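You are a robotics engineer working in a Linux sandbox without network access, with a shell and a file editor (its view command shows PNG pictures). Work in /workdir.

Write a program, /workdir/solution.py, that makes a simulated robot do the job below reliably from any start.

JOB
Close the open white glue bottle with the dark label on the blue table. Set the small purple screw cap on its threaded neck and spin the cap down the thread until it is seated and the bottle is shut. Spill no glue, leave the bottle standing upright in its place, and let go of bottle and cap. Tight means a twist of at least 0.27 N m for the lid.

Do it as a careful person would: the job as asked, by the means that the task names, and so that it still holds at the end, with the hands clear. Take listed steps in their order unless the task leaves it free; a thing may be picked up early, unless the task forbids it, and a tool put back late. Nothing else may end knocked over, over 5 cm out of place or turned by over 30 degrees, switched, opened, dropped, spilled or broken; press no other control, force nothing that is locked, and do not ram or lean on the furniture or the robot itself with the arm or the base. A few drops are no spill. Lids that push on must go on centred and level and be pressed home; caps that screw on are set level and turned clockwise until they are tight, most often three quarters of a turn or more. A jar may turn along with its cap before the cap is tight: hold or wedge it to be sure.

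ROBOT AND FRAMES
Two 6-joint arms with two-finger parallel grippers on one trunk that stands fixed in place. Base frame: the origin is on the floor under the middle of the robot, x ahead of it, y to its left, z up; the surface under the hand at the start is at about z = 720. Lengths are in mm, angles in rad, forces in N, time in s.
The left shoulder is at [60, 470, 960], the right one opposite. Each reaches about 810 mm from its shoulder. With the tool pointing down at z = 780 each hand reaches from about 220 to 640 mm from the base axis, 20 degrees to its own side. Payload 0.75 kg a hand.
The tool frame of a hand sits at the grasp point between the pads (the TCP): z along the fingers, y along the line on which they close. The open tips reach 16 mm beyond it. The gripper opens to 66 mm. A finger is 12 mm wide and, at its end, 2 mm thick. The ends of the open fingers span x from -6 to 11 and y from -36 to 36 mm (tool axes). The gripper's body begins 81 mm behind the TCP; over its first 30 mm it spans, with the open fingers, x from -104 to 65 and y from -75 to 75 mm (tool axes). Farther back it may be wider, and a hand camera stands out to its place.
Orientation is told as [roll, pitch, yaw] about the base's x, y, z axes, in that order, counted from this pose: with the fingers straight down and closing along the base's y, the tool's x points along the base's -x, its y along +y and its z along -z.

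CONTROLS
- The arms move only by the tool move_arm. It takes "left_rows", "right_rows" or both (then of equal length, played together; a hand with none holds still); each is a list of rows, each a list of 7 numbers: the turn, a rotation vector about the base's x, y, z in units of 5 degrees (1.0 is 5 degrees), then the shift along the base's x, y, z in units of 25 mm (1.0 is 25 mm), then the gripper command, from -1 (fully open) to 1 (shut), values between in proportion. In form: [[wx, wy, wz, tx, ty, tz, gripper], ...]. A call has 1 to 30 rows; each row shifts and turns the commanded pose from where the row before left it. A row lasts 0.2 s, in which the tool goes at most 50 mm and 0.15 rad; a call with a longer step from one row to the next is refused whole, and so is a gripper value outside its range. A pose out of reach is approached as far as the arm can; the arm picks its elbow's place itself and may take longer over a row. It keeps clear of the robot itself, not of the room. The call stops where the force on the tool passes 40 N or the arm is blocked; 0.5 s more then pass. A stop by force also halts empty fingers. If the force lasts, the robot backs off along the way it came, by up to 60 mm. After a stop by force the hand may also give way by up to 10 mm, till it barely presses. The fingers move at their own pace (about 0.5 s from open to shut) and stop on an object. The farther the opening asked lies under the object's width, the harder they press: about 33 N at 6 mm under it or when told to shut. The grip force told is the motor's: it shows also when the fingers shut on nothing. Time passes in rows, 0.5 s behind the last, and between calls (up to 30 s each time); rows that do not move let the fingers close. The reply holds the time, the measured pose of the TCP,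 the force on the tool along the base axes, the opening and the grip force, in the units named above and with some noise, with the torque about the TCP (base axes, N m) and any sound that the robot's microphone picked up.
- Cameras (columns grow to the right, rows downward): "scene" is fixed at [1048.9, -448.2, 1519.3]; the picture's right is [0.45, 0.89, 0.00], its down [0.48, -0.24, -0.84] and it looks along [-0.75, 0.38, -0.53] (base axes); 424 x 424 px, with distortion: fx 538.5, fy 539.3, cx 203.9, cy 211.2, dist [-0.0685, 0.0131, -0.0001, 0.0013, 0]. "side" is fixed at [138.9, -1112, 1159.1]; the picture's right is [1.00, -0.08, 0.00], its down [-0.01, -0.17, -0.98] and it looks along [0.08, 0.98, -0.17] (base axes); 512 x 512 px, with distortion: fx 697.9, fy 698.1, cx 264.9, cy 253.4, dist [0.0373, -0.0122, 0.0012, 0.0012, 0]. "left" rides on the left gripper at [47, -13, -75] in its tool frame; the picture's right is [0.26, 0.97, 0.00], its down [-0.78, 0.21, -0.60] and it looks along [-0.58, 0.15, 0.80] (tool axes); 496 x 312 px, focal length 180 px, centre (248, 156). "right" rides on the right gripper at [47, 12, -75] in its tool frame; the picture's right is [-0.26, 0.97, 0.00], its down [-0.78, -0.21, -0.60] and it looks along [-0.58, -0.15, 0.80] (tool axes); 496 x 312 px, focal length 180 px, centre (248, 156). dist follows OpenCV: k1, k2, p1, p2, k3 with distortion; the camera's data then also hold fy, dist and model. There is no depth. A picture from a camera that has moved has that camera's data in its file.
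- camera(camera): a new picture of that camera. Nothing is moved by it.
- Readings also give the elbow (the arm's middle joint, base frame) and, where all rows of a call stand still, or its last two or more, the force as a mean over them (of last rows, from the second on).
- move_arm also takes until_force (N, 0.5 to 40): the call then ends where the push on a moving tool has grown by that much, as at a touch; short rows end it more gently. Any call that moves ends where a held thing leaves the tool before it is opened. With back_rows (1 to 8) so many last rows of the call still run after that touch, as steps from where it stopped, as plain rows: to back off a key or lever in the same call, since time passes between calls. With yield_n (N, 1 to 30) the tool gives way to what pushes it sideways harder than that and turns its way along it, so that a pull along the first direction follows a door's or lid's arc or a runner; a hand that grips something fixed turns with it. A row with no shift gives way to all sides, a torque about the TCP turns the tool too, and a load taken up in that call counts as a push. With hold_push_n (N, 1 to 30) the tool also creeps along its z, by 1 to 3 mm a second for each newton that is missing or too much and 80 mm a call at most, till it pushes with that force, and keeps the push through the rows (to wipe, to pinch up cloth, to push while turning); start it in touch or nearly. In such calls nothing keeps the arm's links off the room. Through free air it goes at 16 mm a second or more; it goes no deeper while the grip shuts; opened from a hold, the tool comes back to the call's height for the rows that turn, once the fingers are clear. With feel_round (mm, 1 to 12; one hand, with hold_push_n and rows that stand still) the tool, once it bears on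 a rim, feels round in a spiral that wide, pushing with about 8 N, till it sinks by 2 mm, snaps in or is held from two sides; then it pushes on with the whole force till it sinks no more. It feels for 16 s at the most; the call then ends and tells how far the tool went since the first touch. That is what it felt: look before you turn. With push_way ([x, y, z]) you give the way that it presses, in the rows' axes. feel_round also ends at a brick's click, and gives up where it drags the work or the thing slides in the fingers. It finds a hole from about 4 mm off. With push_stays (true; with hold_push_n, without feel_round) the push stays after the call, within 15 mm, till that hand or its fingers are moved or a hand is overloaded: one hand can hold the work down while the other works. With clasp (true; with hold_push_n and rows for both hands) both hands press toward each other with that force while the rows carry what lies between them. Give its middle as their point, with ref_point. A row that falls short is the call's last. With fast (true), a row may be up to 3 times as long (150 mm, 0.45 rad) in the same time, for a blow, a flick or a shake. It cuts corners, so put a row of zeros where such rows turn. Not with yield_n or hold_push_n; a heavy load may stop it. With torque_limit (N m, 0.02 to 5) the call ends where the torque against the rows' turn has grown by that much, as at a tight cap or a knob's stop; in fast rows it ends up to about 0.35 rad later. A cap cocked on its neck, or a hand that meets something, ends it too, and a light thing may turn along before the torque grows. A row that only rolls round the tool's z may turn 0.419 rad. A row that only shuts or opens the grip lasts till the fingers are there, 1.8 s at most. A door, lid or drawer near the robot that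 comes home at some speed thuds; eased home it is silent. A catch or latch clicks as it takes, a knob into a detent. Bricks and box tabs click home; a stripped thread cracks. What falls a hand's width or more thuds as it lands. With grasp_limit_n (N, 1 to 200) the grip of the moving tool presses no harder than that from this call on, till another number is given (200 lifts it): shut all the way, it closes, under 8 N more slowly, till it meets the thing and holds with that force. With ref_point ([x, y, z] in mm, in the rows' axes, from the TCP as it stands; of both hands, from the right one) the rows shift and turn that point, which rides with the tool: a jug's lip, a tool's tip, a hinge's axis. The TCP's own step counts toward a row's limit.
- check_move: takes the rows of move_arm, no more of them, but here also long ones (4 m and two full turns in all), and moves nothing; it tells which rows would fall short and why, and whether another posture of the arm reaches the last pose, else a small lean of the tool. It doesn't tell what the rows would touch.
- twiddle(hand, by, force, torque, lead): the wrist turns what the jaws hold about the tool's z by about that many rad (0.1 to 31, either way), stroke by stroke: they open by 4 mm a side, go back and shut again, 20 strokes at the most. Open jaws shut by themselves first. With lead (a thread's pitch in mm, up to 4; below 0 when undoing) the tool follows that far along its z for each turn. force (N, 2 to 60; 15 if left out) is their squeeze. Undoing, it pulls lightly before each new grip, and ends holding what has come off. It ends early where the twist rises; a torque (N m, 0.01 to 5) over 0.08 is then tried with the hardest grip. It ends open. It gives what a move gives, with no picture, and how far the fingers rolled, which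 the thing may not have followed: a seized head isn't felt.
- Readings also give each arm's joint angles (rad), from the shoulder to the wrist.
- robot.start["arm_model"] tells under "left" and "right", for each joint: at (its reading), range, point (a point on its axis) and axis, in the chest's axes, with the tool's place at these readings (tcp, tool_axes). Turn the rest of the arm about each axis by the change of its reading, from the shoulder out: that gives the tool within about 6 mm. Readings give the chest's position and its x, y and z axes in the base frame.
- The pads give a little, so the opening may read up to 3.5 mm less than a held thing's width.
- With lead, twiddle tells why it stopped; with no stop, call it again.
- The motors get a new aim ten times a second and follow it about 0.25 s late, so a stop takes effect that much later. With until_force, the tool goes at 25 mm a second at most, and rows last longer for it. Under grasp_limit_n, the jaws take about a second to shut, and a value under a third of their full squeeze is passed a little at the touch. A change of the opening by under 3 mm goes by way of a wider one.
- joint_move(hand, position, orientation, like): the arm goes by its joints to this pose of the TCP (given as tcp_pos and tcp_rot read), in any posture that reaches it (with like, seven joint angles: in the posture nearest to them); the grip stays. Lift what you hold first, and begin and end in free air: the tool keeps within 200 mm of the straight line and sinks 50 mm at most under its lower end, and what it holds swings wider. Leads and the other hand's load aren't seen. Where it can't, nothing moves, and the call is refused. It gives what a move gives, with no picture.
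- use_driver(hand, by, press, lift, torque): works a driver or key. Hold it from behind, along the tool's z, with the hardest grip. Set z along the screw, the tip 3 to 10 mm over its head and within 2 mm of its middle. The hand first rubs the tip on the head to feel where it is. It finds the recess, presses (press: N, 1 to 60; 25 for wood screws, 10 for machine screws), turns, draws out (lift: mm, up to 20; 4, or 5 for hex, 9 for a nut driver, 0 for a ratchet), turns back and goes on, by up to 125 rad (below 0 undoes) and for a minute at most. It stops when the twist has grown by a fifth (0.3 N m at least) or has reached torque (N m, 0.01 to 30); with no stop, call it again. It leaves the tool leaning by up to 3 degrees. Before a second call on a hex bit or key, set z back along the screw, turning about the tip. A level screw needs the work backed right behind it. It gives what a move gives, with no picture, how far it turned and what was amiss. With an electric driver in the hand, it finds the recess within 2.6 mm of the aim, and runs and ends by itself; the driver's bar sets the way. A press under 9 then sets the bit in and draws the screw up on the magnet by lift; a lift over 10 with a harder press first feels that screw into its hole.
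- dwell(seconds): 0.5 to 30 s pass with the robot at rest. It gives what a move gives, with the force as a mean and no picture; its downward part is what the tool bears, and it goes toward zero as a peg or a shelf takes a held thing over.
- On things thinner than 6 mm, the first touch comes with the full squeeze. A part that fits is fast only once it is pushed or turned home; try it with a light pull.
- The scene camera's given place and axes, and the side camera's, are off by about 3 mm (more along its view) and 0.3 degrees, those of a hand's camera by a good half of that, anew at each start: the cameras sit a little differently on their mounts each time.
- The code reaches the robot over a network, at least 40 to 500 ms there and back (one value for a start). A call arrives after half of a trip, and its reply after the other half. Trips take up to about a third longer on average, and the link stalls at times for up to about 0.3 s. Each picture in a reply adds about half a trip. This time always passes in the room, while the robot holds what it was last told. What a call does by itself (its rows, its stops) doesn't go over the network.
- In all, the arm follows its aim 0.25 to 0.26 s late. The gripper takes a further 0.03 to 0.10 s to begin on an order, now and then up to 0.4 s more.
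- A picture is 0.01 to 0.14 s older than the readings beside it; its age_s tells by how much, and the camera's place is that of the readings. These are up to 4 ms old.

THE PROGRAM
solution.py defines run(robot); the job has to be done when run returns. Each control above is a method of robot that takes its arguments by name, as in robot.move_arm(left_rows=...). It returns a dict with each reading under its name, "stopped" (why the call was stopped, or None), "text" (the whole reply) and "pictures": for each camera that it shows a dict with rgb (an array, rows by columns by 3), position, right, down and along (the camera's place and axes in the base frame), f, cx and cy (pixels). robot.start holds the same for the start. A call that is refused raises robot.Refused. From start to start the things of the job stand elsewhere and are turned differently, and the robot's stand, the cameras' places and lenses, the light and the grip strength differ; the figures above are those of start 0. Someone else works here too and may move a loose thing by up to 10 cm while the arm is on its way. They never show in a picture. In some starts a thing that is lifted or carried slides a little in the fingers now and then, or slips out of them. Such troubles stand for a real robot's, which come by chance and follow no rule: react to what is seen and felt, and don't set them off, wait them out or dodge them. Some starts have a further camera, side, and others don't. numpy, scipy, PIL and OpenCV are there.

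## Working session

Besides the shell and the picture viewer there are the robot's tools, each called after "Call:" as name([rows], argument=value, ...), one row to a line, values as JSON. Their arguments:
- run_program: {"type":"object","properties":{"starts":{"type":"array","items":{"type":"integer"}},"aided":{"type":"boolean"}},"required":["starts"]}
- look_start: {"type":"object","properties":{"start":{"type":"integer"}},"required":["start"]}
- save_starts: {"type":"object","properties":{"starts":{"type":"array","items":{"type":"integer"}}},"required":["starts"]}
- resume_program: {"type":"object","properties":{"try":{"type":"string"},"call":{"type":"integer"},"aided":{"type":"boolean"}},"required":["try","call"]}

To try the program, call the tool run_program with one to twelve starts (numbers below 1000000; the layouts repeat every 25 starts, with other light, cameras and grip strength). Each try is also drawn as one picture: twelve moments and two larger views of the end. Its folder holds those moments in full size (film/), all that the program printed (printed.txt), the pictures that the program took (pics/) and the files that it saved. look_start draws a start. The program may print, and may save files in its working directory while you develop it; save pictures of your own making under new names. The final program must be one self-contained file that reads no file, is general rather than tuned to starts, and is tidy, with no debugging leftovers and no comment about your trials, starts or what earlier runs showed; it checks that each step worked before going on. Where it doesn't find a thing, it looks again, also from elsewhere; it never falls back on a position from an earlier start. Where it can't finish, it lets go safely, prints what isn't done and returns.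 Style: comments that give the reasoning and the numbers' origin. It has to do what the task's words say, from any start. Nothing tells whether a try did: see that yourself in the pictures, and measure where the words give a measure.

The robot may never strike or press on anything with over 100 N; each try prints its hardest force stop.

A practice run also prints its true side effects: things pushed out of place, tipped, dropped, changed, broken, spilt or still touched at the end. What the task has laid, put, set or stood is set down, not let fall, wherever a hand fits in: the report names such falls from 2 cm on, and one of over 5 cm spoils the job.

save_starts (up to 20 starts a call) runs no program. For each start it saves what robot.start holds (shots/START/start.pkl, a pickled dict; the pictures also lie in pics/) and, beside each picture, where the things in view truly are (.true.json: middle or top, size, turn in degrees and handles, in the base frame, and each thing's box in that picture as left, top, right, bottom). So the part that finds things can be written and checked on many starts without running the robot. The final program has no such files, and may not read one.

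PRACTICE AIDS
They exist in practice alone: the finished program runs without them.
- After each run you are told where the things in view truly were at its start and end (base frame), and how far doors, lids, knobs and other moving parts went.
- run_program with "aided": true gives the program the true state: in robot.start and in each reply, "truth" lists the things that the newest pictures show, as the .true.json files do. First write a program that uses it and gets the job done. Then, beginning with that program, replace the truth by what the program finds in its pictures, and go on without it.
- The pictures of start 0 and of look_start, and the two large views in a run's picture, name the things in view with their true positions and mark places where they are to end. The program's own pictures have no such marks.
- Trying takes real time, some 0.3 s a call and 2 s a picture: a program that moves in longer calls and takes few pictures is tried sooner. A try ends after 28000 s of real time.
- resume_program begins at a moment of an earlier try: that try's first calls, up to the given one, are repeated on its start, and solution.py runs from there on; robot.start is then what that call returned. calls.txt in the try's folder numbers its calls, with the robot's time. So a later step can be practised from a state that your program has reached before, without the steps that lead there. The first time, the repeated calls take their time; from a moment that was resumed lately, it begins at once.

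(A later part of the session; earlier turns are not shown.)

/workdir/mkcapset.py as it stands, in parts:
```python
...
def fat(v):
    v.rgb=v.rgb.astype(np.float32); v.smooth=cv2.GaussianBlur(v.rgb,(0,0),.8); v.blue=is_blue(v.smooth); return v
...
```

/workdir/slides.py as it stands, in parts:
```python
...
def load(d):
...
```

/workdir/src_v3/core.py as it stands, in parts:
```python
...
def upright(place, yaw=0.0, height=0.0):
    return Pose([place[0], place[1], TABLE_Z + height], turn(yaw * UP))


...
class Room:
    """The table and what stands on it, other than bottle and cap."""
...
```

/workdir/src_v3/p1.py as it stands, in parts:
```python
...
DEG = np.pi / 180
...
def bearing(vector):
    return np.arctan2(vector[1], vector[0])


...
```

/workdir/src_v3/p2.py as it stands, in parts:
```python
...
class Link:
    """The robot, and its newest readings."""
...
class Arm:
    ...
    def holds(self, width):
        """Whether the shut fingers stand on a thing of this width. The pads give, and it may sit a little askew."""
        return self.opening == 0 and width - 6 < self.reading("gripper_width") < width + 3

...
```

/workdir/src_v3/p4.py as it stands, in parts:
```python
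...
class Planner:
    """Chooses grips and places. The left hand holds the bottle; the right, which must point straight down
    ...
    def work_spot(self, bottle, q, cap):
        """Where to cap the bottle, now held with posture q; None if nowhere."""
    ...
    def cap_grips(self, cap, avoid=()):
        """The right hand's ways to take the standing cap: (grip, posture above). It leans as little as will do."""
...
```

```bash
cd /workdir; cat src/p3a.py src/p3b.py; cat brief.sh last.sh; cat src/dev.py; ls runs | tail -30
```

```text
# ---------------------------------------------------------------- seeing the bottle and the cap

def ring(z, a, b=None, squareness=2.0, count=48):
    """Points round a level superellipse with half axes a and b."""
    angle = np.linspace(0, 2 * np.pi, count, endpoint=False)
    c, s = np.cos(angle), np.sin(angle)
    radius = (np.abs(c) ** squareness + np.abs(s) ** squareness) ** (-1 / squareness)
    return np.c_[a * radius * c, (b or a) * radius * s, np.full(count, z)]


def sample(image, pixels):
    pixels = np.asarray(pixels, np.float32)
    return cv2.remap(image, pixels[..., 0], pixels[..., 1], cv2.INTER_LINEAR, borderMode=cv2.BORDER_REPLICATE)


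def bottle_edge(inner, outer, rise):
    """How much each spot looks like the bottle's border. `rise` is the colour's change outward."""
    return (0.5 * rise[..., 2] - rise[..., 0]) * (is_pale(inner) & is_blue(outer))


def held_bottle_edge(inner, outer, rise):
    """The same, where the dark holding hand may lie behind it."""
    darker = outer.max(-1) < 0.6 * inner.min(-1)
    return (0.5 * rise[..., 2] - rise[..., 0]) * (is_pale(inner) & (is_blue(outer) | darker))


def mouth_edge(inner, outer, rise):
    """From above, the mouth is a grey disc on the white shoulder."""
    return rise.mean(-1) * (is_pale(outer) & ~is_blue(inner) & ~is_purple(inner)
                            & (inner.mean(-1) > 0.3 * outer.mean(-1)))


def cap_edge(inner, outer, rise):
    """The cap has more red than green, the table less, bottle and robot neither. Glare can whiten the cap's top."""
    glare = (inner.min(-1) > 130) & (inner[..., 0] > inner[..., 1] - 5)
    return (rise[..., 1] - rise[..., 0]) * (is_purple(inner) & ~is_purple(outer) | glare & is_blue(outer))


def outline(view, pose, corners):
    """Evenly spread points of a convex part that lie on its outline in a view, and the outward normals there."""
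    placed = pose @ corners
    if ((placed - view.pose.p) @ view.pose.z).min() < 15:
        return np.zeros((0, 3)), np.zeros((0, 2))
    pixels = view.project(placed)
    order = cv2.convexHull(pixels.astype(np.float32), returnPoints=False)[:, 0]
    order = np.r_[order, order[0]]
    run = np.r_[0, np.cumsum(np.linalg.norm(np.diff(pixels[order], axis=0), axis=1))]
    marks = np.linspace(0, run[-1], int(np.clip(run[-1] / 2.5, 16, 120)), endpoint=False)
    points = np.transpose([np.interp(marks, run, column) for column in corners[order].T])
    spots = view.project(pose @ points)
    along = np.roll(spots, -1, 0) - np.roll(spots, 1, 0)
    inside = ((spots > 3) & (spots < np.array(view.rgb.shape[1::-1]) - 4)).all(1)
    return points[inside], unit(along[:, ::-1] * [1, -1] + 1e-9)[inside]


def find_edges(view, pose, parts, reach_mm):
    """Searches across each part's outline. Gives the model points with an edge near them, their
    normals, the edges' pixels, and how many points were tried."""
    found, tried = [], 0
    reach = np.ceil(max(2.0, reach_mm * view.K[0, 0] / length(pose @ parts[0][0].mean(0) - view.pose.p)))
    steps = np.arange(-reach - 2.5, reach + 2.6, 0.5)
    for corners, edge_of in parts:
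        points, normals = outline(view, pose, corners)
        if not len(points):
            continue
        spots = view.project(pose @ points)
        colours = sample(view.smooth, spots[:, None] + steps[:, None] * normals[:, None])
        strength = edge_of(colours[:, :-10], colours[:, 10:], colours[:, 6:-4] - colours[:, 4:-6]).clip(0)
        offsets = steps[5:-5]
        peak = np.argmax(strength * (1 - 0.4 * (offsets / reach) ** 2), 1)
        top = strength[np.arange(len(peak)), peak]
        near = (strength - 0.6 * top[:, None]).clip(0) * (np.abs(offsets - offsets[peak, None]) < 1.6)
        offset = (near @ offsets) / (near.sum(1) + 1e-9)
        good = (top > 5) & (np.abs(offsets[peak]) < reach)
        found.append(np.c_[points, normals, spots + offset[:, None] * normals][good])
        tried += len(points)
    found = np.vstack(found + [np.zeros((0, 7))])
    return found[:, :3], found[:, 3:5], found[:, 5:], tried


def fit_shape(views, parts, guess, spread, reaches=(12, 8, 5, 3, 2), slack=1.0):
    """Moves a shape till its outlines lie on the edges in all views. `spread` tells how far the guess may be off
    (three shifts, three turns). Gives the pose, and for each view the share of the outline that agrees within
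    `slack` times a pixel and a millimetre."""
    pose = guess
    for reach in reaches:
        edges = [find_edges(view, pose, parts, reach) for view in views]
        for _ in range(4):
            normal = np.diag(1 / np.square(spread))
            slope, shares = normal @ pose.minus(guess), []
            for view, (points, normals, pixels, tried) in zip(views, edges):
                placed, camera = pose @ points, view.K @ view.pose.R.T
                spots, depth = view.project(placed), (placed - view.pose.p) @ view.pose.z
                miss = ((spots - pixels) * normals).sum(1)
                pull = (normals @ camera[:2] - (normals * spots).sum(1)[:, None] * camera[2]) / depth[:, None]
                rates = np.c_[pull, np.cross(placed - pose.p, pull)]
                scatter = np.maximum(0.8, 0.3 * reach * view.K[0, 0] / depth)
                # Neighbouring points err alike, so some four of them count as one.
                weighted = rates.T / (scatter ** 2 + miss ** 2) / 4
                normal += weighted @ rates
                slope += weighted @ miss
                shares.append(np.sum(np.abs(miss) < slack * (1 + view.K[0, 0] / depth)) / max(tried, 16))
            pose = pose.plus(-np.linalg.solve(normal, slope))
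    return pose, np.array(shares)


# The bottle, from the middle of its foot, x along its width, as measured from its outline in pictures.
BOTTLE_THICKNESS, NECK_WIDTH = 42.0, 25.0
BODY = np.vstack([ring(0, 29.6, 17.8, 2.5), ring(4.3, 33.2, 21.3, 2.5), ring(104, 33.2, 21.3, 2.5),
                  ring(112.6, 31.3, 20.2, 2.5), ring(138, 13.8)])
NECK, MOUTH = np.vstack([ring(140, 12.5), ring(152.5, 12.2)]), ring(152.5, 11.7)
BOTTLE = [(BODY, bottle_edge), (NECK, bottle_edge)]
BOTTLE_FROM_ABOVE = [(BODY, held_bottle_edge), (MOUTH, mouth_edge)]
# A cap that is off centre meets the neck at the bottle's full height, 20 mm above the rim that shows.
NECK_TOP = 173.0
# The cap, from its middle, z toward its closed end; and that middle's height on the thread's start.
CAP_WIDTH, CAP_HALF, CAP_ON_THREAD = 30.0, 15.0, 164.5
CAP = [(np.vstack([ring(-15, 15), ring(13, 14.4), ring(15, 13)]), cap_edge)]
BOTTLE_BALLS = np.array([(x, 0, z, 23) for x in (-12, 12) for z in (15, 38, 60, 82, 104)]
                        + [(0, 0, 128, 20), (0, 0, 150, 16), (0, 0, 166, 17)], float)
CAP_BALLS = np.array([(0, 0, 0, 19.0)])
# Spreads for fit_shape: a thing that stands on the table, and one that may lean or hang.
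STANDING = np.array([30, 30, 0.7, 0.1 * DEG, 0.1 * DEG, 40 * DEG])
LOOSE = np.array([10, 10, 4, 4 * DEG, 4 * DEG, 8 * DEG])


def upright(place, yaw=0.0, height=0.0):
    return Pose([place[0], place[1], TABLE_Z + height], turn(yaw * UP))


def stood(bottle):
    return upright(bottle.p, bottle.yaw)


def stands(cap):
    return cap.z[2] > 0.7


def lies(cap):
    return abs(cap.z[2]) <= 0.7


def placed(balls, pose):
    return np.c_[pose @ balls[:, :3], balls[:, 3]]


def seen_through(views, points):
    """In how many views the table shows at most of these points, so that nothing can be there."""
    return sum(view.shows(view.blue & (view.smooth[..., 2] > 90), points).mean() > 0.6 for view in views)


def confirm_bottle(views, guess, spread=STANDING):
    """The bottle's pose near a guess and how well it fits, or None and 0."""
    pose, shares = fit_shape(views, BOTTLE, guess, spread, (18, 12, 8, 5, 3, 2))
    score = shares.sum() - 0.5 * seen_through(views, pose @ [(0, 0, 100), (0, 0, 115), (0, 0, 130)])
    return (pose, score) if score > 0.35 and shares.max() > 0.22 else (None, 0.0)


def find_bottle(views):
    """Tries every spot of the table for a slim thing with a white top, then fits the bottle to the best ones."""
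    x, y = np.mgrid[200:760:5, -450:450:5].astype(float)
    feet = np.c_[x.ravel(), y.ravel(), np.full(x.size, TABLE_Z)]
    votes = np.zeros(len(feet))
    for view in views:
        pale, across = is_pale(view.smooth), unit(np.cross(feet - view.pose.p + 1e-3, UP))
        white = np.mean([view.shows(pale, feet + z * UP) for z in (100, 115, 130, 145)], 0)
        table = np.mean([view.shows(view.blue, feet + z * UP) for z in (3, 100, 120, 145)], 0)
        slim = np.mean([view.shows(view.blue, feet + z * UP + by * across) for z in (10, 90) for by in (-45, 45)], 0)
        votes += white * (0.2 + slim) - table
    votes = ndimage.gaussian_filter(votes.reshape(x.shape), 1)
    peaks = np.flatnonzero((votes == ndimage.maximum_filter(votes, 9)) & (votes > 0.15))
    fits = [confirm_bottle(views, upright(feet[peak], yaw * DEG))
            for peak in peaks[np.argsort(-votes.ravel()[peaks])][:3] for yaw in (0, 45, 90, 135)]
    best, _ = max(fits, key=lambda fit: fit[1], default=(None, 0))
    return best and confirm_bottle(views, best)[0]


def confirm_cap(views, guess, spread=STANDING, reaches=(8, 5, 3, 2)):
    """The cap's pose near a guess and how well it fits, or None and 0."""
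    pose, shares = fit_shape(views, CAP, guess, spread, reaches)
    core = pose @ np.vstack([ring(-8, 7, count=4), ring(8, 7, count=4)])
    purple = np.array([view.shows(is_purple(view.smooth), core).any() for view in views])
    score = shares @ purple - 0.5 * seen_through(views, core)
    return (pose, score) if score > 0.3 and shares.max() > 0.3 else (None, 0.0)


def sharp_shares(views, cap):
    """How closely the cap's outline fits in each view by itself, so that the cameras' errors don't blur it."""
    return np.array([fit_shape([view], CAP, cap, np.repeat([3, 1e-3], 3), (3, 2), 0.25)[1][0] for view in views])


def closed_end_first(view, cap):
    """1 if a view agrees that the cap's z is toward its closed end, down to -1 if it shows the opposite. The hollow
    end gives off under half the table's blue, the closed one two thirds of it in shade and all of it on top."""
    facing = cap.z @ unit(view.pose.p - cap.p)
    end, table = (np.median(sample(view.smooth, view.project(points)[None])[..., 2])
                  for points in (cap @ ring(np.sign(facing) * CAP_HALF, 5), upright(cap.p) @ ring(0, 35)))
    brighter = end / (table + 1) - (0.6 if lies(cap) else 0.7)
    return facing * np.clip(brighter / 0.2, -1, 1) * (abs(facing) > 0.25)


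def read_cap(views, spot):
    """The cap near a spot on the table, on its rim, its side or its top, and how well it fits; or None and 0."""
    def fit(axes):
        return confirm_cap(views, Pose([*spot[:2], TABLE_Z + CAP_HALF], axes), reaches=(14, 8, 5, 3, 2))

    standing, _ = fit(np.eye(3))
    lying, _ = max((fit(tool_axes(heading, 0)) for heading in np.arange(6) * np.pi / 6), key=lambda fit: fit[1])
    fits = [(cap, liking * sharp_shares(views, cap)) for cap, liking in ((standing, 1.0), (lying, 0.9)) if cap]
    cap, shares = max(fits, key=lambda fit: fit[1].sum(), default=(None, np.zeros(1)))
    note("read", *[100 * fit[1] for fit in fits])
    if shares.max() < 0.5:
        return None, 0.0
    if shares ** 2 @ [closed_end_first(view, cap) for view in views] < 0:
        cap = cap.turned(np.pi * cap.R[:, 0])
    return cap, shares.sum()


def find_cap(views):
    """Fits the cap to each purple spot of about its size."""
    spots = []
    for view in views:
        _, _, stats, middles = cv2.connectedComponentsWithStats(is_purple(view.smooth).astype(np.uint8))
        for area, middle in zip(stats[1:, cv2.CC_STAT_AREA], middles[1:]):
            spot = view.at_height(middle, TABLE_Z + CAP_HALF)[0]
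            size = np.sqrt(area) * ((spot - view.pose.p) @ view.pose.z) / view.K[0, 0]
            if (14 < size < 55 and area > 12 and 140 < spot[0] < 900 and abs(spot[1]) < 560
                    and all(length(spot - other) > 12 for other in spots)):
                spots.append(spot)
    return max((read_cap(views, spot) for spot in spots), key=lambda fit: fit[1], default=(None, 0))[0]


# ---------------------------------------------------------------- what is in the way

VOXEL = 8.0
# The plate that the arms stand on (its corners), as the pictures show it.
PLATE = np.array([[-300, -620, 790], [178, 620, 845]])


class Room:
    """The table and what stands on it, other than bottle and cap."""

    def __init__(self, views, bottle, cap):
        # Wherever a camera sees the table, the whole line of sight is free. What is left of a
        # column, counted from the table up, is taken as solid. Nothing here is over 250 mm tall.
        self.corner = np.r_[MAP_CORNER, TABLE_Z]
        shape = (*(np.array(MAP_SHAPE) * CELL / VOXEL).astype(int), 44)
        points = self.corner + VOXEL * np.moveaxis(np.indices(shape), 0, -1)
        hidden = points[..., 2] < TABLE_Z + 250
        for view in views:
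            bare = ndimage.binary_opening(view.blue & (view.smooth[..., 2] > 70), iterations=2)
            hidden[hidden] = ~view.shows(bare, points[hidden])
        self.near_edge = points[np.argmax((~hidden[..., 0]).mean(1) > 0.3), 0, 0, 0]
        hidden &= points[..., 0] > self.near_edge + 20
        for thing, radius in ((bottle, 60), (cap, 35)):
            hidden &= np.linalg.norm(points[..., :2] - thing.p[:2], axis=-1) > radius
        hidden[..., 0] = ndimage.binary_opening(hidden[..., 0], np.ones((2, 2)))
        solid = np.logical_and.accumulate(hidden, axis=2)
        # Things may overhang their foot, as a spray head does.
        solid = hidden & ndimage.maximum_filter(solid, (9, 9, 1))
        self.free = VOXEL * ndimage.distance_transform_edt(~solid)

    def gap(self, balls):
        """The least distance of some balls from the things on the table."""
        cells = ((balls[:, :3] - self.corner) / VOXEL).T
        return np.min(ndimage.map_coordinates(self.free, cells, order=1, mode="nearest") - balls[:, 3])

    def inset(self, balls):
        return np.min(balls[:, 0] - balls[:, 3]) - self.near_edge

    def has_spot(self, balls):
        """Whether a thing can stand here: clear of the others and well in from the table's edge."""
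        return self.gap(balls) > 12 and self.inset(balls) > 5


def gap_between(some, others):
    apart = np.linalg.norm(some[:, None, :3] - others[:, :3], axis=-1)
    return np.min(apart - some[:, 3:] - others[:, 3])
#!/bin/bash
n=${1:-$(ls /workdir/runs | tail -1 | cut -d_ -f1)}
for d in /workdir/runs/${n}*; do echo "== ${d##*/}"; grep -a -E "FAULT|EVENT|STOPPED|heard|refused|Could not|Not done|is shut|Error|None|sought|by top|work spot|felt" $d/out.txt | cut -c1-${2:-150}; done
#!/bin/bash
n=$(ls /workdir/runs | tail -1 | cut -d_ -f1)
for d in /workdir/runs/${n}_*; do echo "== $d"; cat $d/out.txt | cut -c1-${1:-260}; done
import sys,pickle,traceback
import numpy as np
class Logged:
    def __init__(s,robot):
        s._r=robot; s.start=robot.start; s.Refused=robot.Refused; s.log=[('start',{},robot.start)]
    def __getattr__(s,n):
        def f(**k):
            r=getattr(s._r,n)(**k); s.log.append((n,k,r))
            if r['stopped']: print('   #%d STOPPED'%(len(s.log)-1),n,r['stopped'])
            ex={a:b for a,b in r.items() if not a.startswith(('left_','right_','chest')) and 'joints allow' not in a and a not in('t','text','stopped','truth','pictures','taken')}
            if ex: print('   #%d'%(len(s.log)-1),n,ex)
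            s.events(r)
            return r
        return f
    def events(s,r):
        seen=s.__dict__.setdefault('seen',{})
        for t in r.get('truth',[]):
            if t['name'] not in('lid','glue bottle'): continue
            c=np.array(t['centre'],float); old=seen.get(t['name'])
            held=any(r.get(a+'_finger_force',0)>4 and r[a+'_gripper_width']>15 and np.linalg.norm(c-r[a+'_tcp_pos'])<110 for a in('left','right'))
            if old is not None and not held and (np.linalg.norm(c-old[0])>6 or abs(t['tilt']-old[1])>8): print('   #%d EVENT'%(len(s.log)-1),t['name'],old[0],'->',c,'y',t['yaw'],'t',t['tilt'],'at t=',r.get('t'))
            seen[t['name']]=(c,t['tilt'])
    def truth(s,name):
        for n,k,r in s.log[::-1]:
            for t in r.get('truth',[]):
                if t['name']==name: return t
    def show(s,arm,tag=''):
        P=arm.pose()
        print('#%d'%(len(s.log)-1),tag,P.p,'z',np.degrees(P.z[:2]),'F','%.0f %.0f %.0f'%tuple(arm.reading('contact_force')),'Tz',arm.reading('torque')[2],'w',arm.reading('gripper_width'),arm.reading('finger_force'),*['<%d %d %d y%d t%d>'%(*t['centre'],t['yaw'],t['tilt']) for t in (s.truth('lid'),s.truth('glue bottle')) if t])
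def devrun(main,robot):
    robot=Logged(robot); old=sys.stdout; sys.stdout=open('out.txt','w')
    np.set_printoptions(precision=1,suppress=True,linewidth=200)
    try: main(robot)
    except Exception: traceback.print_exc(file=sys.stdout); traceback.print_exc(file=old)
    finally: pickle.dump(robot.log,open('log.pkl','wb')); sys.stdout.flush(); sys.stdout=old
013_start5
014_start11
014_start12
014_start13
014_start14
014_start15
014_start16
014_start17
014_start18
014_start6
014_start7
014_start8
014_start9
015_start13
015_start14
016_start13
016_start14
017_start14
018_start14
019_start14
020_start14
021_start14
021_start3
021_start7
022_start19
022_start20
022_start21
022_start22
022_start23
022_start24
```

```bash
cd /workdir; ./brief.sh 022 170 | head -150; cat an13.py | head -50
```

```text
== 022_start19
FAULTS ['invert']
   FAULT invert
#43 cap gripped [-0.6 -4.2  7.2] cap None true [410.0, -66.0, 735.0] | [408.  -63.5 740.6] z [42.5  0.6] F -1 -3 5 Tz 0.06 w 28.2 28.3 <410 -66 735 y-180 t0> <467 175 806
#56 99s sought [ 0.5 -0.9 -0. ] cap [419.1 -59.5 735.4] y168 t90.0 ERR [1.1 4.5 0.4] tt90
#88 151s sought [ 0. -1. -0.] cap [420.  -59.  735.3] y93 t90.0 ERR [2.  3.  0.3] tt90
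#108 cap gripped [ 0.  -0.9  5.7] cap None true [419.0, -63.0, 735.0] | [420.5 -54.4 738.1] z [  0.9 -42.5] F -8 7 6 Tz 0.1 w 28.2 28.7 <419 -63 735 y179 t90> <467 175 80
#121 217s sought [-0. -0. -1.] cap [418.9 -61.4 735.9] y-20 t180.0 ERR [0.9 2.6 0.9] tt180
#141 cap gripped [-0.3 -0.8  6.2] cap None true [418.0, -64.0, 735.0] | [416.3 -60.7 740.5] z [42.5  0.2] F -5 -11 8 Tz 0.16 w 28.6 27.2 <418 -64 735 y143 t180> <467 175 
#154 261s sought [0. 1. 0.] cap [426.5 -60.9 735.4] y87 t90.0 ERR [2.5 2.1 0.4] tt90
#174 cap gripped [ 0.2 -1.1  5.8] cap None true [426.0, -64.0, 736.0] | [427.1 -56.6 738.6] z [ -1.3 -42.5] F -8 8 5 Tz 0.21 w 28.2 27.4 <426 -64 736 y1 t90> <467 175 806
#187 305s sought [ 0. -0.  1.] cap [419.2 -59.9 735.3] y12 t0.0 ERR [2.2 2.1 0.3] tt0
#216 342s work spot bottle [280.  -20.  806.5] y-93 t0.0 ERR [-185.  -196.    -0.5] y41 tt1
#468 787s sought bottle [470.3 176.5 806.5] y44 t0.0 ERR [2.3 2.5 0.5] y0 tt0
#472 792s sought [0. 0. 1.] cap [471.2 175.3 883.8] y1 t0.0 ERR [3.2 1.3 1.8] tt0
The bottle is shut and stands in its place.
== 022_start20
FAULTS ['dropneck', 'movecap']
   FAULT movecap
#51 85s work spot bottle [280.  -20.  806.5] y85 t0.0 ERR [ -16.  -109.    -0.5] y-9 tt0
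#85 131s see cap None true [410.0, -120.0, 735.0]
#90 138s sought [ 0. -0.  1.] cap [ 414.8 -122.   736.3] y20 t0.0 ERR [ 4.8 -2.   1.3] tt0
   FAULT dropneck
   #119 EVENT lid [289.  10. 938.] -> [339.  82. 739.] y 157.0 t 170 at t= 132.9
   #120 EVENT lid [339.  82. 739.] -> [344.  86. 735.] y 139.0 t 180 at t= 134.3
#131 226s sought [ 0.9 -0.5  0. ] cap [350.4  83.6 735.5] y-54 t90.0 ERR [ 6.4 -2.4  0.5] tt180
#177 278s sought [ 0. -0. -1.] cap [349.7  83.9 735.9] y16 t180.0 ERR [ 5.7 -2.1  0.9] tt180
#210 322s sought [-0.1 -1.  -0. ] cap [299.4  24.3 735.1] y97 t90.0 ERR [ 4.4 -0.7  0.1] tt90
#230 cap gripped [0.6 2.4 6. ] cap None true [297.0, 25.0, 735.0] | [300.7  19.6 740.2] z [ 2.7 42.6] F -3 -4 7 Tz -0.06 w 28.2 23.6 <297 25 735 y0 t91> <256 268 806 y-10
#243 367s sought [0. 0. 1.] cap [303.7  19.2 735.3] y3 t0.0 ERR [ 3.7 -1.8  0.3] tt0
#243 371s by top left bottle [290.8 225.6 806.5] y93 t0.0 ERR [ 34.8 -42.4   0.5] y19 tt0
   #281 EVENT glue bottle [265. 254. 808.] -> [250. 261. 806.] y -84.0 t 0 at t= 326.4
#287 457s by top left bottle [287.2 218.9 806.5] y92 t0.0 ERR [ 37.2 -42.1   0.5] y-4 tt0
#331 622s by top left bottle [259.8 253.2 806.5] y73 t0.0 ERR [ 5.8 -2.8  0.5] y-10 tt0
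#375 908s by top left bottle [259.4 252.8 806.5] y73 t0.0 ERR [ 4.4 -2.2  0.5] y2 tt0
#419 1075s by top left bottle [290.2 214.5 806.5] y92 t0.0 ERR [ 36.2 -41.5   0.5] y20 tt0
#463 1131s by top left bottle [293.1 213.9 806.5] y92 t0.0 ERR [ 5.1 -2.1  0.5] y0 tt0
#507 1173s by top left bottle [293.5 213.2 806.5] y92 t0.0 ERR [ 4.5 -2.8  0.5] y2 tt0
#551 1215s by top left bottle [294.4 211.5 806.5] y92 t0.0 ERR [ 5.4 -2.5  0.5] y2 tt0
Could not go on: the bottle could not be taken.
#672 1335s sought bottle [298.3  84.4 806.5] y97 t0.0 ERR [ 4.3 -1.6  0.5] y3 tt0
#676 1339s sought [ 0. -0.  1.] cap [304.   19.  735.2] y-11 t0.0 ERR [ 4.  -2.   0.2] tt0
Not done: the cap is not on the bottle; the cap is not tight.
== 022_start21
FAULTS ['dropenter', 'slipbottle']
#22 48s by top left bottle [309.  125.9 806.5] y76 t0.0 ERR [-4.  -0.1  0.5] y-40 tt0
   FAULT slipbottle
   #54 EVENT glue bottle [313. 127. 812.] -> [312. 127. 806.] y -67.0 t 0 at t= 65.6
#60 leg 0.00 None bottle None true [312.0, 127.0, 806.0] | [307.7 126.9 952.8] z [ 0.4 -0.1] F -1 2 -10 Tz 0.0 w 0.0 19.5 <410 -70 735 y180 t0> <312 127 806 y-67 t0>
#67 98s by top left bottle [307.9 127.6 806.5] y76 t0.0 ERR [-4.1  0.6  0.5] y-37 tt0
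#139 198s work spot bottle [280.  -20.  806.5] y71 t0.0 ERR [ -36.  -146.    -0.5] y-6 tt2
   #149 EVENT glue bottle [305.  37. 809.] -> [309.  69. 807.] y -106.0 t 2 at t= 155.4
#183 345s work spot bottle [280.  -20.  806.5] y71 t0.0 ERR [-30.  -89.   -0.5] y-4 tt1
   FAULT dropenter
#255 520s sought [-0. -0.  1.] cap [282.1 -23.1 884.6] y12 t0.0 ERR [-5.9 -0.1 -0.4] tt0
#315 639s by top left bottle [309.  125.9 806.5] y117 t0.0 ERR [-6.  -1.1  0.5] y40 tt0
#364 716s sought bottle [307.9 125.  806.5] y117 t0.0 ERR [-4.1  0.   0.5] y1 tt0
#368 720s sought [-0.  0.  1.] cap [308.5 125.  883.2] y0 t0.0 ERR [-3.5  0.   1.2] tt0
The bottle is shut and stands in its place.
== 022_start22
FAULTS ['drophigh', 'nudgebottle']
   FAULT nudgebottle
#34 59s sought bottle [333.3  -8.2 806.5] y91 t0.0 ERR [-4.7  1.8  0.5] y2 tt0
#62 85s work spot bottle [260.  -20.  806.5] y67 t0.0 ERR [-80.  -10.    0.5] y-23 tt0
   FAULT drophigh
   #113 move_arm {'heard': 'thud'}
   #113 EVENT lid [367. -20. 955.] -> [367. -20. 735.] y -176.0 t 0 at t= 109.2
#122 173s sought [ 0. -0.  1.] cap [362.4 -17.7 735.1] y-11 t0.0 ERR [-4.6  2.3  0.1] tt0
#126 178s work spot bottle [240.    0.  806.5] y66 t0.0 ERR [-25.   27.   -0.5] y-1 tt0
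#256 353s sought bottle [335.4  -9.3 806.5] y93 t0.0 ERR [-4.6  1.7  0.5] y0 tt0
#260 355s sought [ 0. -0.  1.] cap [335.1  -9.6 883. ] y-6 t0.0 ERR [-4.9  1.4  1. ] tt0
The bottle is shut and stands in its place.
== 022_start23
FAULTS ['drophigh']
#22 34s by top left bottle [308.9 -17.6 806.5] y107 t0.0 ERR [-5.1 -0.6  0.5] y-39 tt0
   FAULT drophigh
   #119 move_arm {'heard': 'thud'}
   #119 EVENT lid [387. -55. 952.] -> [387. -55. 735.] y -177.0 t 0 at t= 133.4
#128 197s sought [0. 0. 1.] cap [381.2 -56.1 735.3] y-15 t0.0 ERR [-5.8 -1.1  0.3] tt0
   #161 STOPPED move_arm stopped in row 5 (right hand): it sank and bears again, or is held from two sides; the commanded pose is now the measured one
#161 felt 162.72 | [318.7 -22.1 889.2] z [-4.1 22.7] F 2 3 3 Tz 0.01 w 28.5 26.3 <324 -18 885 y-169 t1> <323 -20 807 y109 t1>
#206 326s by top left bottle [308.9 -17.6 806.5] y145 t0.0 ERR [-15.1   0.4   0.5] y41 tt0
#257 373s sought bottle [310.9 -16.5 806.5] y144 t0.0 ERR [-5.1 -1.5  0.5] y-0 tt0
#261 376s sought [ 0. -0.  1.] cap [309.8 -17.6 883.2] y-2 t0.0 ERR [-6.2 -2.6  1.2] tt0
The bottle is shut and stands in its place.
== 022_start24
FAULTS ['droplow', 'movebottle']
   FAULT movebottle
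#29 57s see 0.00 bottle None true [300.0, 80.0, 806.0]
#34 63s sought bottle [302.   80.6 806.5] y34 t0.0 ERR [2.  0.6 0.5] y0 tt0
#62 89s work spot bottle [320.  -40.  806.5] y102 t0.0 ERR [  19.  -119.    -0.5] y67 tt0
   FAULT droplow
   #112 EVENT lid [462. -69. 786.] -> [462. -69. 735.] y 180.0 t 0 at t= 111.5
#122 179s sought [-0. -0.  1.] cap [464.2 -68.1 735.1] y-13 t0.0 ERR [2.2 0.9 0.1] tt0
   #213 EVENT lid [303.  85. 882.] -> [298.  79. 882.] y -106.0 t 0 at t= 229.1
#224 337s sought bottle [300.5  79.5 806.5] y34 t0.0 ERR [2.5 0.5 0.5] y-1 tt0
#228 340s sought [0. 0. 1.] cap [300.2  79.5 883.3] y-2 t0.0 ERR [2.2 0.5 1.3] tt0
The bottle is shut and stands in its place.
from slides import *
import time
np.set_printoptions(precision=1)
def survey_views(d):
    L,link,arms=load(d); views=[]
    for a in arms.values(): a.errors=np.zeros(15)
    for i,(n,k,r) in enumerate(L[:25]):
        if 't' in r: link.last=r
        if n=='camera':
            c=k['camera']; v=View(c,r['pictures'][c])
            if c in arms: v.q=arms[c].joints(); v.pose=arms[c].camera_at(v.q)
            views.append(v)
    T={}
    for n,k,r in L[:25]: T.update({t['name']:np.array(t['centre']) for t in r['truth']})
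    return views,arms,T
if __name__=='__main__':
  for d in sorted(glob.glob('runs/013*')+glob.glob('runs/014*'))[int(sys.argv[1])::2]:
    ref=load(d)[2]; o=''
    for drop in (('side',),('side','scene')):
        views,arms,T=survey_views(d); views=[v for v in views if v.name not in drop]
        known=[v for v in views if v.name not in arms] or [views[1]]
        for v in known: v.flatten()
        for v in 2*views:
            if v not in known and align_roughly(v,*mosaic(known)): known.append(v)
        for reach,scatter in ((8,5),(4,2),(3,1)): counts=calibrate(known,arms,reach,scatter)
        D=[]
        for s in arms:
            P=Pose([330,-40,880],tool_axes(0,90*DEG)); q=ref[s].postures(P)[0]; D.append(arms[s].pose_at(q).p-P.p)
        o+=' | n%d min %d med %d L %s R %s'%(len(known),counts.min(),np.median(counts),*D)
    print(d[14:],o,flush=True)
```

```bash
cd /workdir; cat slides.py; cat an17.py; cat ed.py; ls sets; python3 -c "
import json,glob
for s in range(25):
    T={}
    for f in glob.glob('shots/%d/pics/*.true.json'%s)+glob.glob('shots/%d/*.true.json'%s):
        d=json.load(open(f))
        d=d if isinstance(d,list) else d.get('things',d)
        for t in d: T[t['name']]=(t['centre'],t['yaw'])
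    print(s,T)
"
```

```text
import sys,pickle,glob,re
sys.path.insert(0,'src')
from core import *
np.set_printoptions(precision=0,suppress=True,linewidth=200)
def load(d):
    L=pickle.load(open(d+'/log.pkl','rb'))
    class R: start=L[0][2]
    link=Link(R); arms={s:Arm(link,s) for s in('left','right')}
    try: E=pickle.load(open(d+'/errors.pkl','rb'))
    except Exception:
        line=[l for l in open(d+'/out.txt') if 'calibrated' in l][0]
        E=[np.array(g.split(),float) for g in re.findall(r'\[([^\]]*)\]',line)[1:3]]
        E=[np.r_[e[:6]*DEG,e[6:],0,0,0] for e in E]
    for a,e in zip(arms.values(),E): a.errors=e
    return L,link,arms
if __name__=='__main__':
  for d in sorted(sum([glob.glob(f'runs/{g}*') for g in sys.argv[1:]],[])):
    L,link,arms=load(d); last={}
    for i,(n,k,r) in enumerate(L):
        if 't' not in r: continue
        link.last=r
        for a,arm in arms.items():
            w=r[a+'_gripper_width']
            if n=='move_arm' and a+'_rows' in k: arm.opening=33*(1-k[a+'_rows'][-1][6])
            if arm.opening>1 or w<15:
                if a in last and arm.opening<1: print(d[5:],'#%d %s LOST'%(i,a))
                last.pop(a,None); continue
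            P=arm.pose(); T={t['name']:t for t in r.get('truth',[])}
            name='lid' if 'lid' in T and length(T['lid']['centre']-P.p)<25 else 'glue bottle'
            if r[a+'_finger_force']<4: print(d[5:],'#%d'%i,a,'force',r[a+'_finger_force'],w)
            if name not in T: continue
            t=T[name]; p=P.inverse()@np.array(t['centre'])
            if a in last and length(p-last[a][0])>3.9: print(d[5:],'#%d t=%.0f %s %s slid'%(i,r['t'],a,name),p-last[a][0],'tilt',last[a][1],'->',t['tilt'],'z',last[a][2],'->',t['centre'][2],'w',w,r[a+'_finger_force'])
            last[a]=(p,t['tilt'],t['centre'][2])
from mkcapset import *
import core
N=[]
core.note=lambda *a,**k: N.append(a[1:])
rc=core.read_cap
for f in sorted(glob.glob('sets/*'))[int(sys.argv[1])::2]:
    V,T,P=pickle.load(open(f,'rb'))[0]; c=np.array(T['lid']['centre']); V=[fat(v) for v in V]; o=[]
    def spy(views,spot):
        cap,s=rc(views,spot)
        if cap: o.append('%s %.1f %.0f'%('TRUE' if length(cap.p-c)<12 else cap.p,s,max(x.max() for x in N[-1])))
        return cap,s
    core.read_cap=spy; N.clear(); t=time.time(); core.find_cap(V); print(f[5:-4],len(N),'%.0fs'%(time.time()-t),*o)
def sub(path, a, b, n=1):
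    path='/workdir/src/'+path+'.py'
    s=open(path).read(); assert s.count(a)==n,(path,a,s.count(a)); open(path,'w').write(s.replace(a,b))
013_start0.pkl
013_start1.pkl
013_start2.pkl
013_start3.pkl
013_start4.pkl
013_start5.pkl
014_start11.pkl
014_start12.pkl
014_start13.pkl
014_start14.pkl
014_start15.pkl
014_start16.pkl
014_start17.pkl
014_start18.pkl
014_start6.pkl
014_start7.pkl
014_start8.pkl
014_start9.pkl
016_start13.pkl
016_start14.pkl
020_start14.pkl
021_start14.pkl
021_start3.pkl
021_start7.pklTraceback (most recent call last):
  File "<string>", line 8, in <module>
    for t in d: T[t['name']]=(t['centre'],t['yaw'])
                                          ~^^^^^^^
KeyError: 'yaw'
```

```bash
cd /workdir; cat mkcapset.py; python3 - <<'E'
import pickle,glob,sys
sys.path.insert(0,'src')
from core import *
for f in sorted(glob.glob('sets/*')):
    X=pickle.load(open(f,'rb')); V,T,P=X[0]
    print(f[5:-4],{k:(t['centre'],t.get('yaw')) for k,t in T.items()})
E
```

```text
from an13 import *
def sets(d):
    L,link,arms=load(d); T={}; cur=[]; out=[]; fixed={}; surv=[]; last=22 if int(d[5:8])>14 else 24
    for a in arms.values(): a.errors=np.zeros(15)
    for i,(n,k,r) in enumerate(L+[('x',{},{})]):
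        if 't' in r: link.last=r
        T.update({t['name']:t for t in r.get('truth',[])})
        if n=='camera':
            c=k['camera']; v=View(c,r['pictures'][c]); v.i=i
            if c in arms: v.q=arms[c].joints(); v.pose=arms[c].camera_at(v.q)
            elif c in fixed: v.pose=fixed[c]
            if c=='scene' and cur: out.append((cur,dict(T),[a.pose() for a in arms.values()])); cur=[]
            (surv if i<=last else cur).append(v)
        elif cur: out.append((cur,dict(T0),P0)); cur=[]
        T0=dict(T); P0=[a.pose() for a in arms.values()]
        if i==last:
            register(surv,arms); fixed={v.name:v.pose for v in surv if v.name not in arms}; out.append((surv,dict(T),P0))
    return out
def slim(v):
    o=View.__new__(View); o.__dict__=dict(name=v.name,K=v.K,pose=v.pose,i=v.i,rgb=v.rgb.round().astype(np.uint8)); return o
def fat(v):
    v.rgb=v.rgb.astype(np.float32); v.smooth=cv2.GaussianBlur(v.rgb,(0,0),.8); v.blue=is_blue(v.smooth); return v
if __name__=='__main__':
    os.makedirs('sets',exist_ok=True) if (os:=__import__('os')) else 0
    for d in sorted(sum([glob.glob(f'runs/{g}*') for g in sys.argv[1:]],[])):
        pickle.dump([([slim(v) for v in V],T,P) for V,T,P in sets(d)],open('sets/'+d[5:]+'.pkl','wb'))
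013_start0 {'glue bottle': ([324.0, -25.0, 806.0], 37.0), 'cleaner spray trigger': ([470.0, -389.0, 900.0], None), 'cleaner spray': ([470.0, -420.0, 832.0], -90.0), 'lid': ([360.0, -120.0, 735.0], -180.0), 'ankle boot': ([598.0, 364.0, 772.0], 180.0), 'bar of soap': ([460.0, -545.0, 735.0], -90.0), 'patent loafer': ([601.0, 470.0, 750.0], 178.0), 'small scrubbing brush': ([570.0, -540.0, 737.0], -90.0), 'black polish lid': ([700.0, -420.0, 738.0], 100.0), 'black polish tin': ([700.0, -420.0, 729.0], 100.0)}
013_start1 {'glue bottle': ([463.0, 99.0, 806.0], 10.0), 'lid': ([460.0, -120.0, 735.0], 180.0), 'cleaner spray trigger': ([570.0, -390.0, 900.0], None), 'cleaner spray': ([570.0, -420.0, 832.0], -90.0), 'ankle boot': ([688.0, 260.0, 772.0], -179.0), 'bar of soap': ([560.0, -545.0, 735.0], -90.0)}
013_start2 {'glue bottle': ([329.0, 148.0, 806.0], 6.0), 'lid': ([460.0, -70.0, 735.0], -180.0), 'cleaner spray trigger': ([570.0, -339.0, 900.0], None), 'cleaner spray': ([570.0, -370.0, 832.0], -90.0), 'ankle boot': ([688.0, 310.0, 772.0], -179.0), 'bar of soap': ([560.0, -495.0, 735.0], -90.0)}
013_start3 {'glue bottle': ([395.0, 142.0, 806.0], -178.0), 'lid': ([410.0, -70.0, 735.0], -180.0), 'cleaner spray trigger': ([520.0, -339.0, 900.0], None), 'cleaner spray': ([520.0, -370.0, 832.0], -90.0), 'ankle boot': ([638.0, 310.0, 772.0], -179.0), 'bar of soap': ([510.0, -495.0, 735.0], -90.0), 'small scrubbing brush': ([620.0, -490.0, 737.0], -90.0)}
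013_start4 {'glue bottle': ([500.0, 130.0, 806.0], -145.0), 'lid': ([460.0, -70.0, 735.0], 180.0), 'cleaner spray trigger': ([570.0, -340.0, 900.0], None), 'cleaner spray': ([570.0, -370.0, 832.0], -90.0), 'ankle boot': ([688.0, 310.0, 772.0], -179.0), 'bar of soap': ([560.0, -495.0, 735.0], -90.0)}
013_start5 {'glue bottle': ([313.0, -1.0, 806.0], 22.0), 'cleaner spray trigger': ([520.0, -389.0, 900.0], None), 'cleaner spray': ([520.0, -420.0, 832.0], -90.0), 'lid': ([410.0, -120.0, 735.0], -180.0), 'ankle boot': ([648.0, 364.0, 772.0], 180.0), 'patent loafer': ([651.0, 470.0, 750.0], 178.0), 'bar of soap': ([510.0, -545.0, 735.0], -90.0)}
014_start11 {'glue bottle': ([548.0, -25.0, 806.0], -8.0), 'lid': ([460.0, -70.0, 735.0], -180.0), 'cleaner spray trigger': ([570.0, -339.0, 900.0], None), 'cleaner spray': ([570.0, -370.0, 832.0], -90.0), 'ankle boot': ([688.0, 310.0, 772.0], -179.0), 'bar of soap': ([560.0, -495.0, 735.0], -90.0)}
014_start12 {'glue bottle': ([322.0, -21.0, 806.0], -177.0), 'cleaner spray trigger': ([570.0, -340.0, 900.0], None), 'lid': ([460.0, -70.0, 735.0], 180.0), 'cleaner spray': ([570.0, -370.0, 832.0], -90.0), 'ankle boot': ([688.0, 310.0, 772.0], -179.0), 'bar of soap': ([560.0, -495.0, 735.0], -90.0)}
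014_start13 {'glue bottle': ([318.0, 165.0, 806.0], 148.0), 'lid': ([410.0, -70.0, 735.0], 180.0), 'cleaner spray trigger': ([520.0, -340.0, 900.0], None), 'cleaner spray': ([520.0, -370.0, 832.0], -90.0), 'ankle boot': ([638.0, 310.0, 772.0], -179.0), 'bar of soap': ([510.0, -495.0, 735.0], -90.0), 'small scrubbing brush': ([620.0, -490.0, 737.0], -90.0)}
014_start14 {'glue bottle': ([458.0, 179.0, 806.0], 39.0), 'lid': ([410.0, -70.0, 735.0], 180.0), 'cleaner spray trigger': ([520.0, -340.0, 900.0], None), 'cleaner spray': ([520.0, -370.0, 832.0], -90.0), 'ankle boot': ([638.0, 310.0, 772.0], -179.0), 'bar of soap': ([510.0, -495.0, 735.0], -90.0), 'small scrubbing brush': ([620.0, -490.0, 737.0], -90.0)}
014_start15 {'glue bottle': ([322.0, 1.0, 806.0], -180.0), 'lid': ([460.0, -120.0, 735.0], 180.0), 'cleaner spray trigger': ([570.0, -390.0, 900.0], None), 'cleaner spray': ([570.0, -420.0, 832.0], -90.0), 'ankle boot': ([688.0, 260.0, 772.0], -179.0), 'bar of soap': ([560.0, -545.0, 735.0], -90.0)}
014_start16 {'glue bottle': ([302.0, 111.0, 806.0], 141.0), 'lid': ([360.0, -120.0, 735.0], -180.0), 'ankle boot': ([588.0, 260.0, 772.0], -179.0), 'cleaner spray': ([470.0, -420.0, 832.0], -90.0), 'patent loafer': ([601.0, 470.0, 750.0], 178.0), 'cleaner spray trigger': ([470.0, -389.0, 900.0], None), 'bar of soap': ([460.0, -545.0, 735.0], -90.0), 'small scrubbing brush': ([570.0, -540.0, 737.0], -90.0), 'black polish lid': ([700.0, -420.0, 738.0], 100.0)}
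014_start17 {'glue bottle': ([448.0, 200.0, 806.0], -118.0), 'lid': ([460.0, -20.0, 735.0], 180.0), 'cleaner spray trigger': ([570.0, -290.0, 900.0], None), 'ankle boot': ([688.0, 360.0, 772.0], -179.0), 'cleaner spray': ([570.0, -320.0, 832.0], -90.0), 'patent loafer': ([701.0, 570.0, 750.0], 178.0), 'bar of soap': ([560.0, -445.0, 735.0], -90.0), 'small scrubbing brush': ([670.0, -440.0, 737.0], -90.0)}
014_start18 {'glue bottle': ([317.0, 115.0, 806.0], 82.0), 'lid': ([410.0, -70.0, 735.0], -180.0), 'cleaner spray trigger': ([520.0, -339.0, 900.0], None), 'cleaner spray': ([520.0, -370.0, 832.0], -90.0), 'ankle boot': ([638.0, 310.0, 772.0], -179.0), 'bar of soap': ([510.0, -495.0, 735.0], -90.0), 'small scrubbing brush': ([620.0, -490.0, 737.0], -90.0)}
014_start6 {'glue bottle': ([294.0, 99.0, 806.0], 121.0), 'lid': ([410.0, -70.0, 735.0], 180.0), 'cleaner spray trigger': ([520.0, -340.0, 900.0], None), 'cleaner spray': ([520.0, -370.0, 832.0], -90.0), 'ankle boot': ([638.0, 310.0, 772.0], -179.0), 'bar of soap': ([510.0, -495.0, 735.0], -90.0), 'small scrubbing brush': ([620.0, -490.0, 737.0], -90.0)}
014_start7 {'glue bottle': ([298.0, 175.0, 806.0], 43.0), 'lid': ([410.0, -20.0, 735.0], 180.0), 'cleaner spray trigger': ([520.0, -290.0, 900.0], None), 'ankle boot': ([638.0, 360.0, 772.0], -179.0), 'cleaner spray': ([520.0, -320.0, 832.0], -90.0), 'bar of soap': ([510.0, -445.0, 735.0], -90.0), 'small scrubbing brush': ([620.0, -440.0, 737.0], -90.0)}
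014_start8 {'glue bottle': ([491.0, 107.0, 806.0], 51.0), 'lid': ([460.0, -70.0, 735.0], 180.0), 'cleaner spray trigger': ([570.0, -340.0, 900.0], None), 'cleaner spray': ([570.0, -370.0, 832.0], -90.0), 'ankle boot': ([688.0, 310.0, 772.0], -179.0), 'bar of soap': ([560.0, -495.0, 735.0], -90.0)}
014_start9 {'glue bottle': ([363.0, -65.0, 806.0], -88.0), 'cleaner spray trigger': ([570.0, -340.0, 900.0], None), 'lid': ([460.0, -70.0, 735.0], 180.0), 'cleaner spray': ([570.0, -370.0, 832.0], -90.0), 'bar of soap': ([560.0, -495.0, 735.0], -90.0), 'ankle boot': ([688.0, 310.0, 772.0], -179.0)}
016_start13 {'glue bottle': ([318.0, 165.0, 806.0], 148.0), 'lid': ([410.0, -70.0, 735.0], 180.0), 'cleaner spray trigger': ([520.0, -340.0, 900.0], None), 'cleaner spray': ([520.0, -370.0, 832.0], -90.0), 'ankle boot': ([638.0, 310.0, 772.0], -179.0), 'bar of soap': ([510.0, -495.0, 735.0], -90.0), 'small scrubbing brush': ([620.0, -490.0, 737.0], -90.0)}
016_start14 {'glue bottle': ([458.0, 179.0, 806.0], 39.0), 'lid': ([410.0, -70.0, 735.0], 180.0), 'cleaner spray trigger': ([520.0, -340.0, 900.0], None), 'cleaner spray': ([520.0, -370.0, 832.0], -90.0), 'ankle boot': ([638.0, 310.0, 772.0], -179.0), 'bar of soap': ([510.0, -495.0, 735.0], -90.0), 'small scrubbing brush': ([620.0, -490.0, 737.0], -90.0)}
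020_start14 {'glue bottle': ([458.0, 179.0, 806.0], 39.0), 'lid': ([410.0, -70.0, 735.0], 180.0), 'cleaner spray trigger': ([520.0, -340.0, 900.0], None), 'cleaner spray': ([520.0, -370.0, 832.0], -90.0), 'ankle boot': ([638.0, 310.0, 772.0], -179.0), 'bar of soap': ([510.0, -495.0, 735.0], -90.0), 'small scrubbing brush': ([620.0, -490.0, 737.0], -90.0)}
021_start14 {'glue bottle': ([458.0, 179.0, 806.0], 39.0), 'lid': ([410.0, -70.0, 735.0], 180.0), 'cleaner spray trigger': ([520.0, -340.0, 900.0], None), 'cleaner spray': ([520.0, -370.0, 832.0], -90.0), 'ankle boot': ([638.0, 310.0, 772.0], -179.0), 'bar of soap': ([510.0, -495.0, 735.0], -90.0), 'small scrubbing brush': ([620.0, -490.0, 737.0], -90.0)}
021_start3 {'glue bottle': ([395.0, 142.0, 806.0], -178.0), 'lid': ([410.0, -70.0, 735.0], -180.0), 'cleaner spray trigger': ([520.0, -339.0, 900.0], None), 'cleaner spray': ([520.0, -370.0, 832.0], -90.0), 'ankle boot': ([638.0, 310.0, 772.0], -179.0), 'bar of soap': ([510.0, -495.0, 735.0], -90.0), 'small scrubbing brush': ([620.0, -490.0, 737.0], -90.0)}
021_start7 {'glue bottle': ([298.0, 175.0, 806.0], 43.0), 'lid': ([410.0, -20.0, 735.0], 180.0), 'cleaner spray trigger': ([520.0, -290.0, 900.0], None), 'ankle boot': ([638.0, 360.0, 772.0], -179.0), 'cleaner spray': ([520.0, -320.0, 832.0], -90.0), 'bar of soap': ([510.0, -445.0, 735.0], -90.0), 'small scrubbing brush': ([620.0, -440.0, 737.0], -90.0)}
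```

View /workdir/start0/pics/000_scene.png

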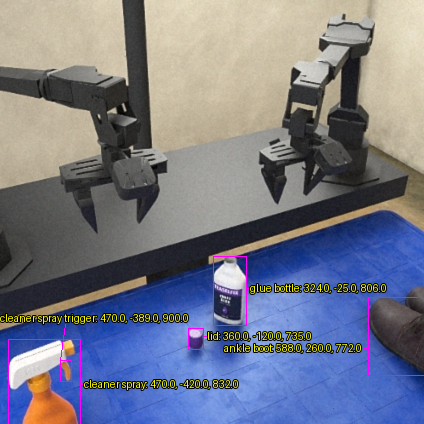

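```bash
cd /workdir; cat > rooms.py <<'E'
from mkcapset import *
import os
def room_of(name):
    f='rooms/%s.pkl'%name
    if not os.path.exists(f):
        os.makedirs('rooms',exist_ok=True)
        V,T,P=pickle.load(open('sets/%s.pkl'%name,'rb'))[0]; V=[fat(v) for v in V]
        L,link,arms=load('runs/'+name)
        b=upright(T['glue bottle']['centre'],T['glue bottle']['yaw']*DEG); c=upright(T['lid']['centre'],0,15)
        r=Room(V,b,c); r.free=r.free.astype(np.float32)
        pickle.dump((L[0][2],[a.errors for a in arms.values()],r.__dict__,b,c),open(f,'wb'))
    st,E,rd,b,c=pickle.load(open(f,'rb'))
    class R: start=st
    link=Link(R)
    for a,e in zip(link.arms.values(),E): a.errors=e
    r=Room.__new__(Room); r.__dict__=rd
    return link,r,b,c
if __name__=='__main__':
    for f in sorted(glob.glob('sets/01[34]*')): room_of(f[5:-4])
E
time python3 rooms.py
cat > an18.py <<'E'
from rooms import *
name=sys.argv[1]
link,room,b,c=room_of(name); H,T=link.arms.values()
P=[Planner(H,T,room,k) for k in (1,.5)]
print(room.near_edge)
for bx,by in ((290,215),(450,150)):
    out=bearing(np.array([bx,by])-H.shoulder[:2]); b=upright((bx,by),out)
    q=P[0].holds(b,[])[0][0]
    print('bottle',bx,by); ys=range(100,-241,-30); print('    ',*['%5d'%y for y in ys])
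    for x in range(230,561,30):
        row=[]
        for y in ys:
            cap=upright((x,y),0,15); t=time.time()
            if not any(P[0].cap_grips(cap)): row.append('    -'); continue
            r='.' if P[0].work_spot(b,q,cap) else 'b' if P[1].work_spot(b,q,cap) else 'X'
            row.append('%s%4.0f'%(r,time.time()-t))
        print('%4d'%x,*row,flush=True)
E
(timeout 550 python3 an18.py 013_start0 > a0.txt &  timeout 550 python3 an18.py 014_start14 > a1.txt; wait); cat a0.txt a1.txt
```

```text
148.0
156.0
real	0m7.070s
user	0m11.697s
sys	0m1.148s
Traceback (most recent call last):
Traceback (most recent call last):
  File "/workdir/an18.py", line 8, in <module>
    q=P[0].holds(b,[])[0][0]
      ~~~~~~~~~~~~~~~~^^^
IndexError: list index out of range
  File "/workdir/an18.py", line 8, in <module>
    q=P[0].holds(b,[])[0][0]
      ~~~~~~~~~~~~~~~~^^^
IndexError: list index out of range
```

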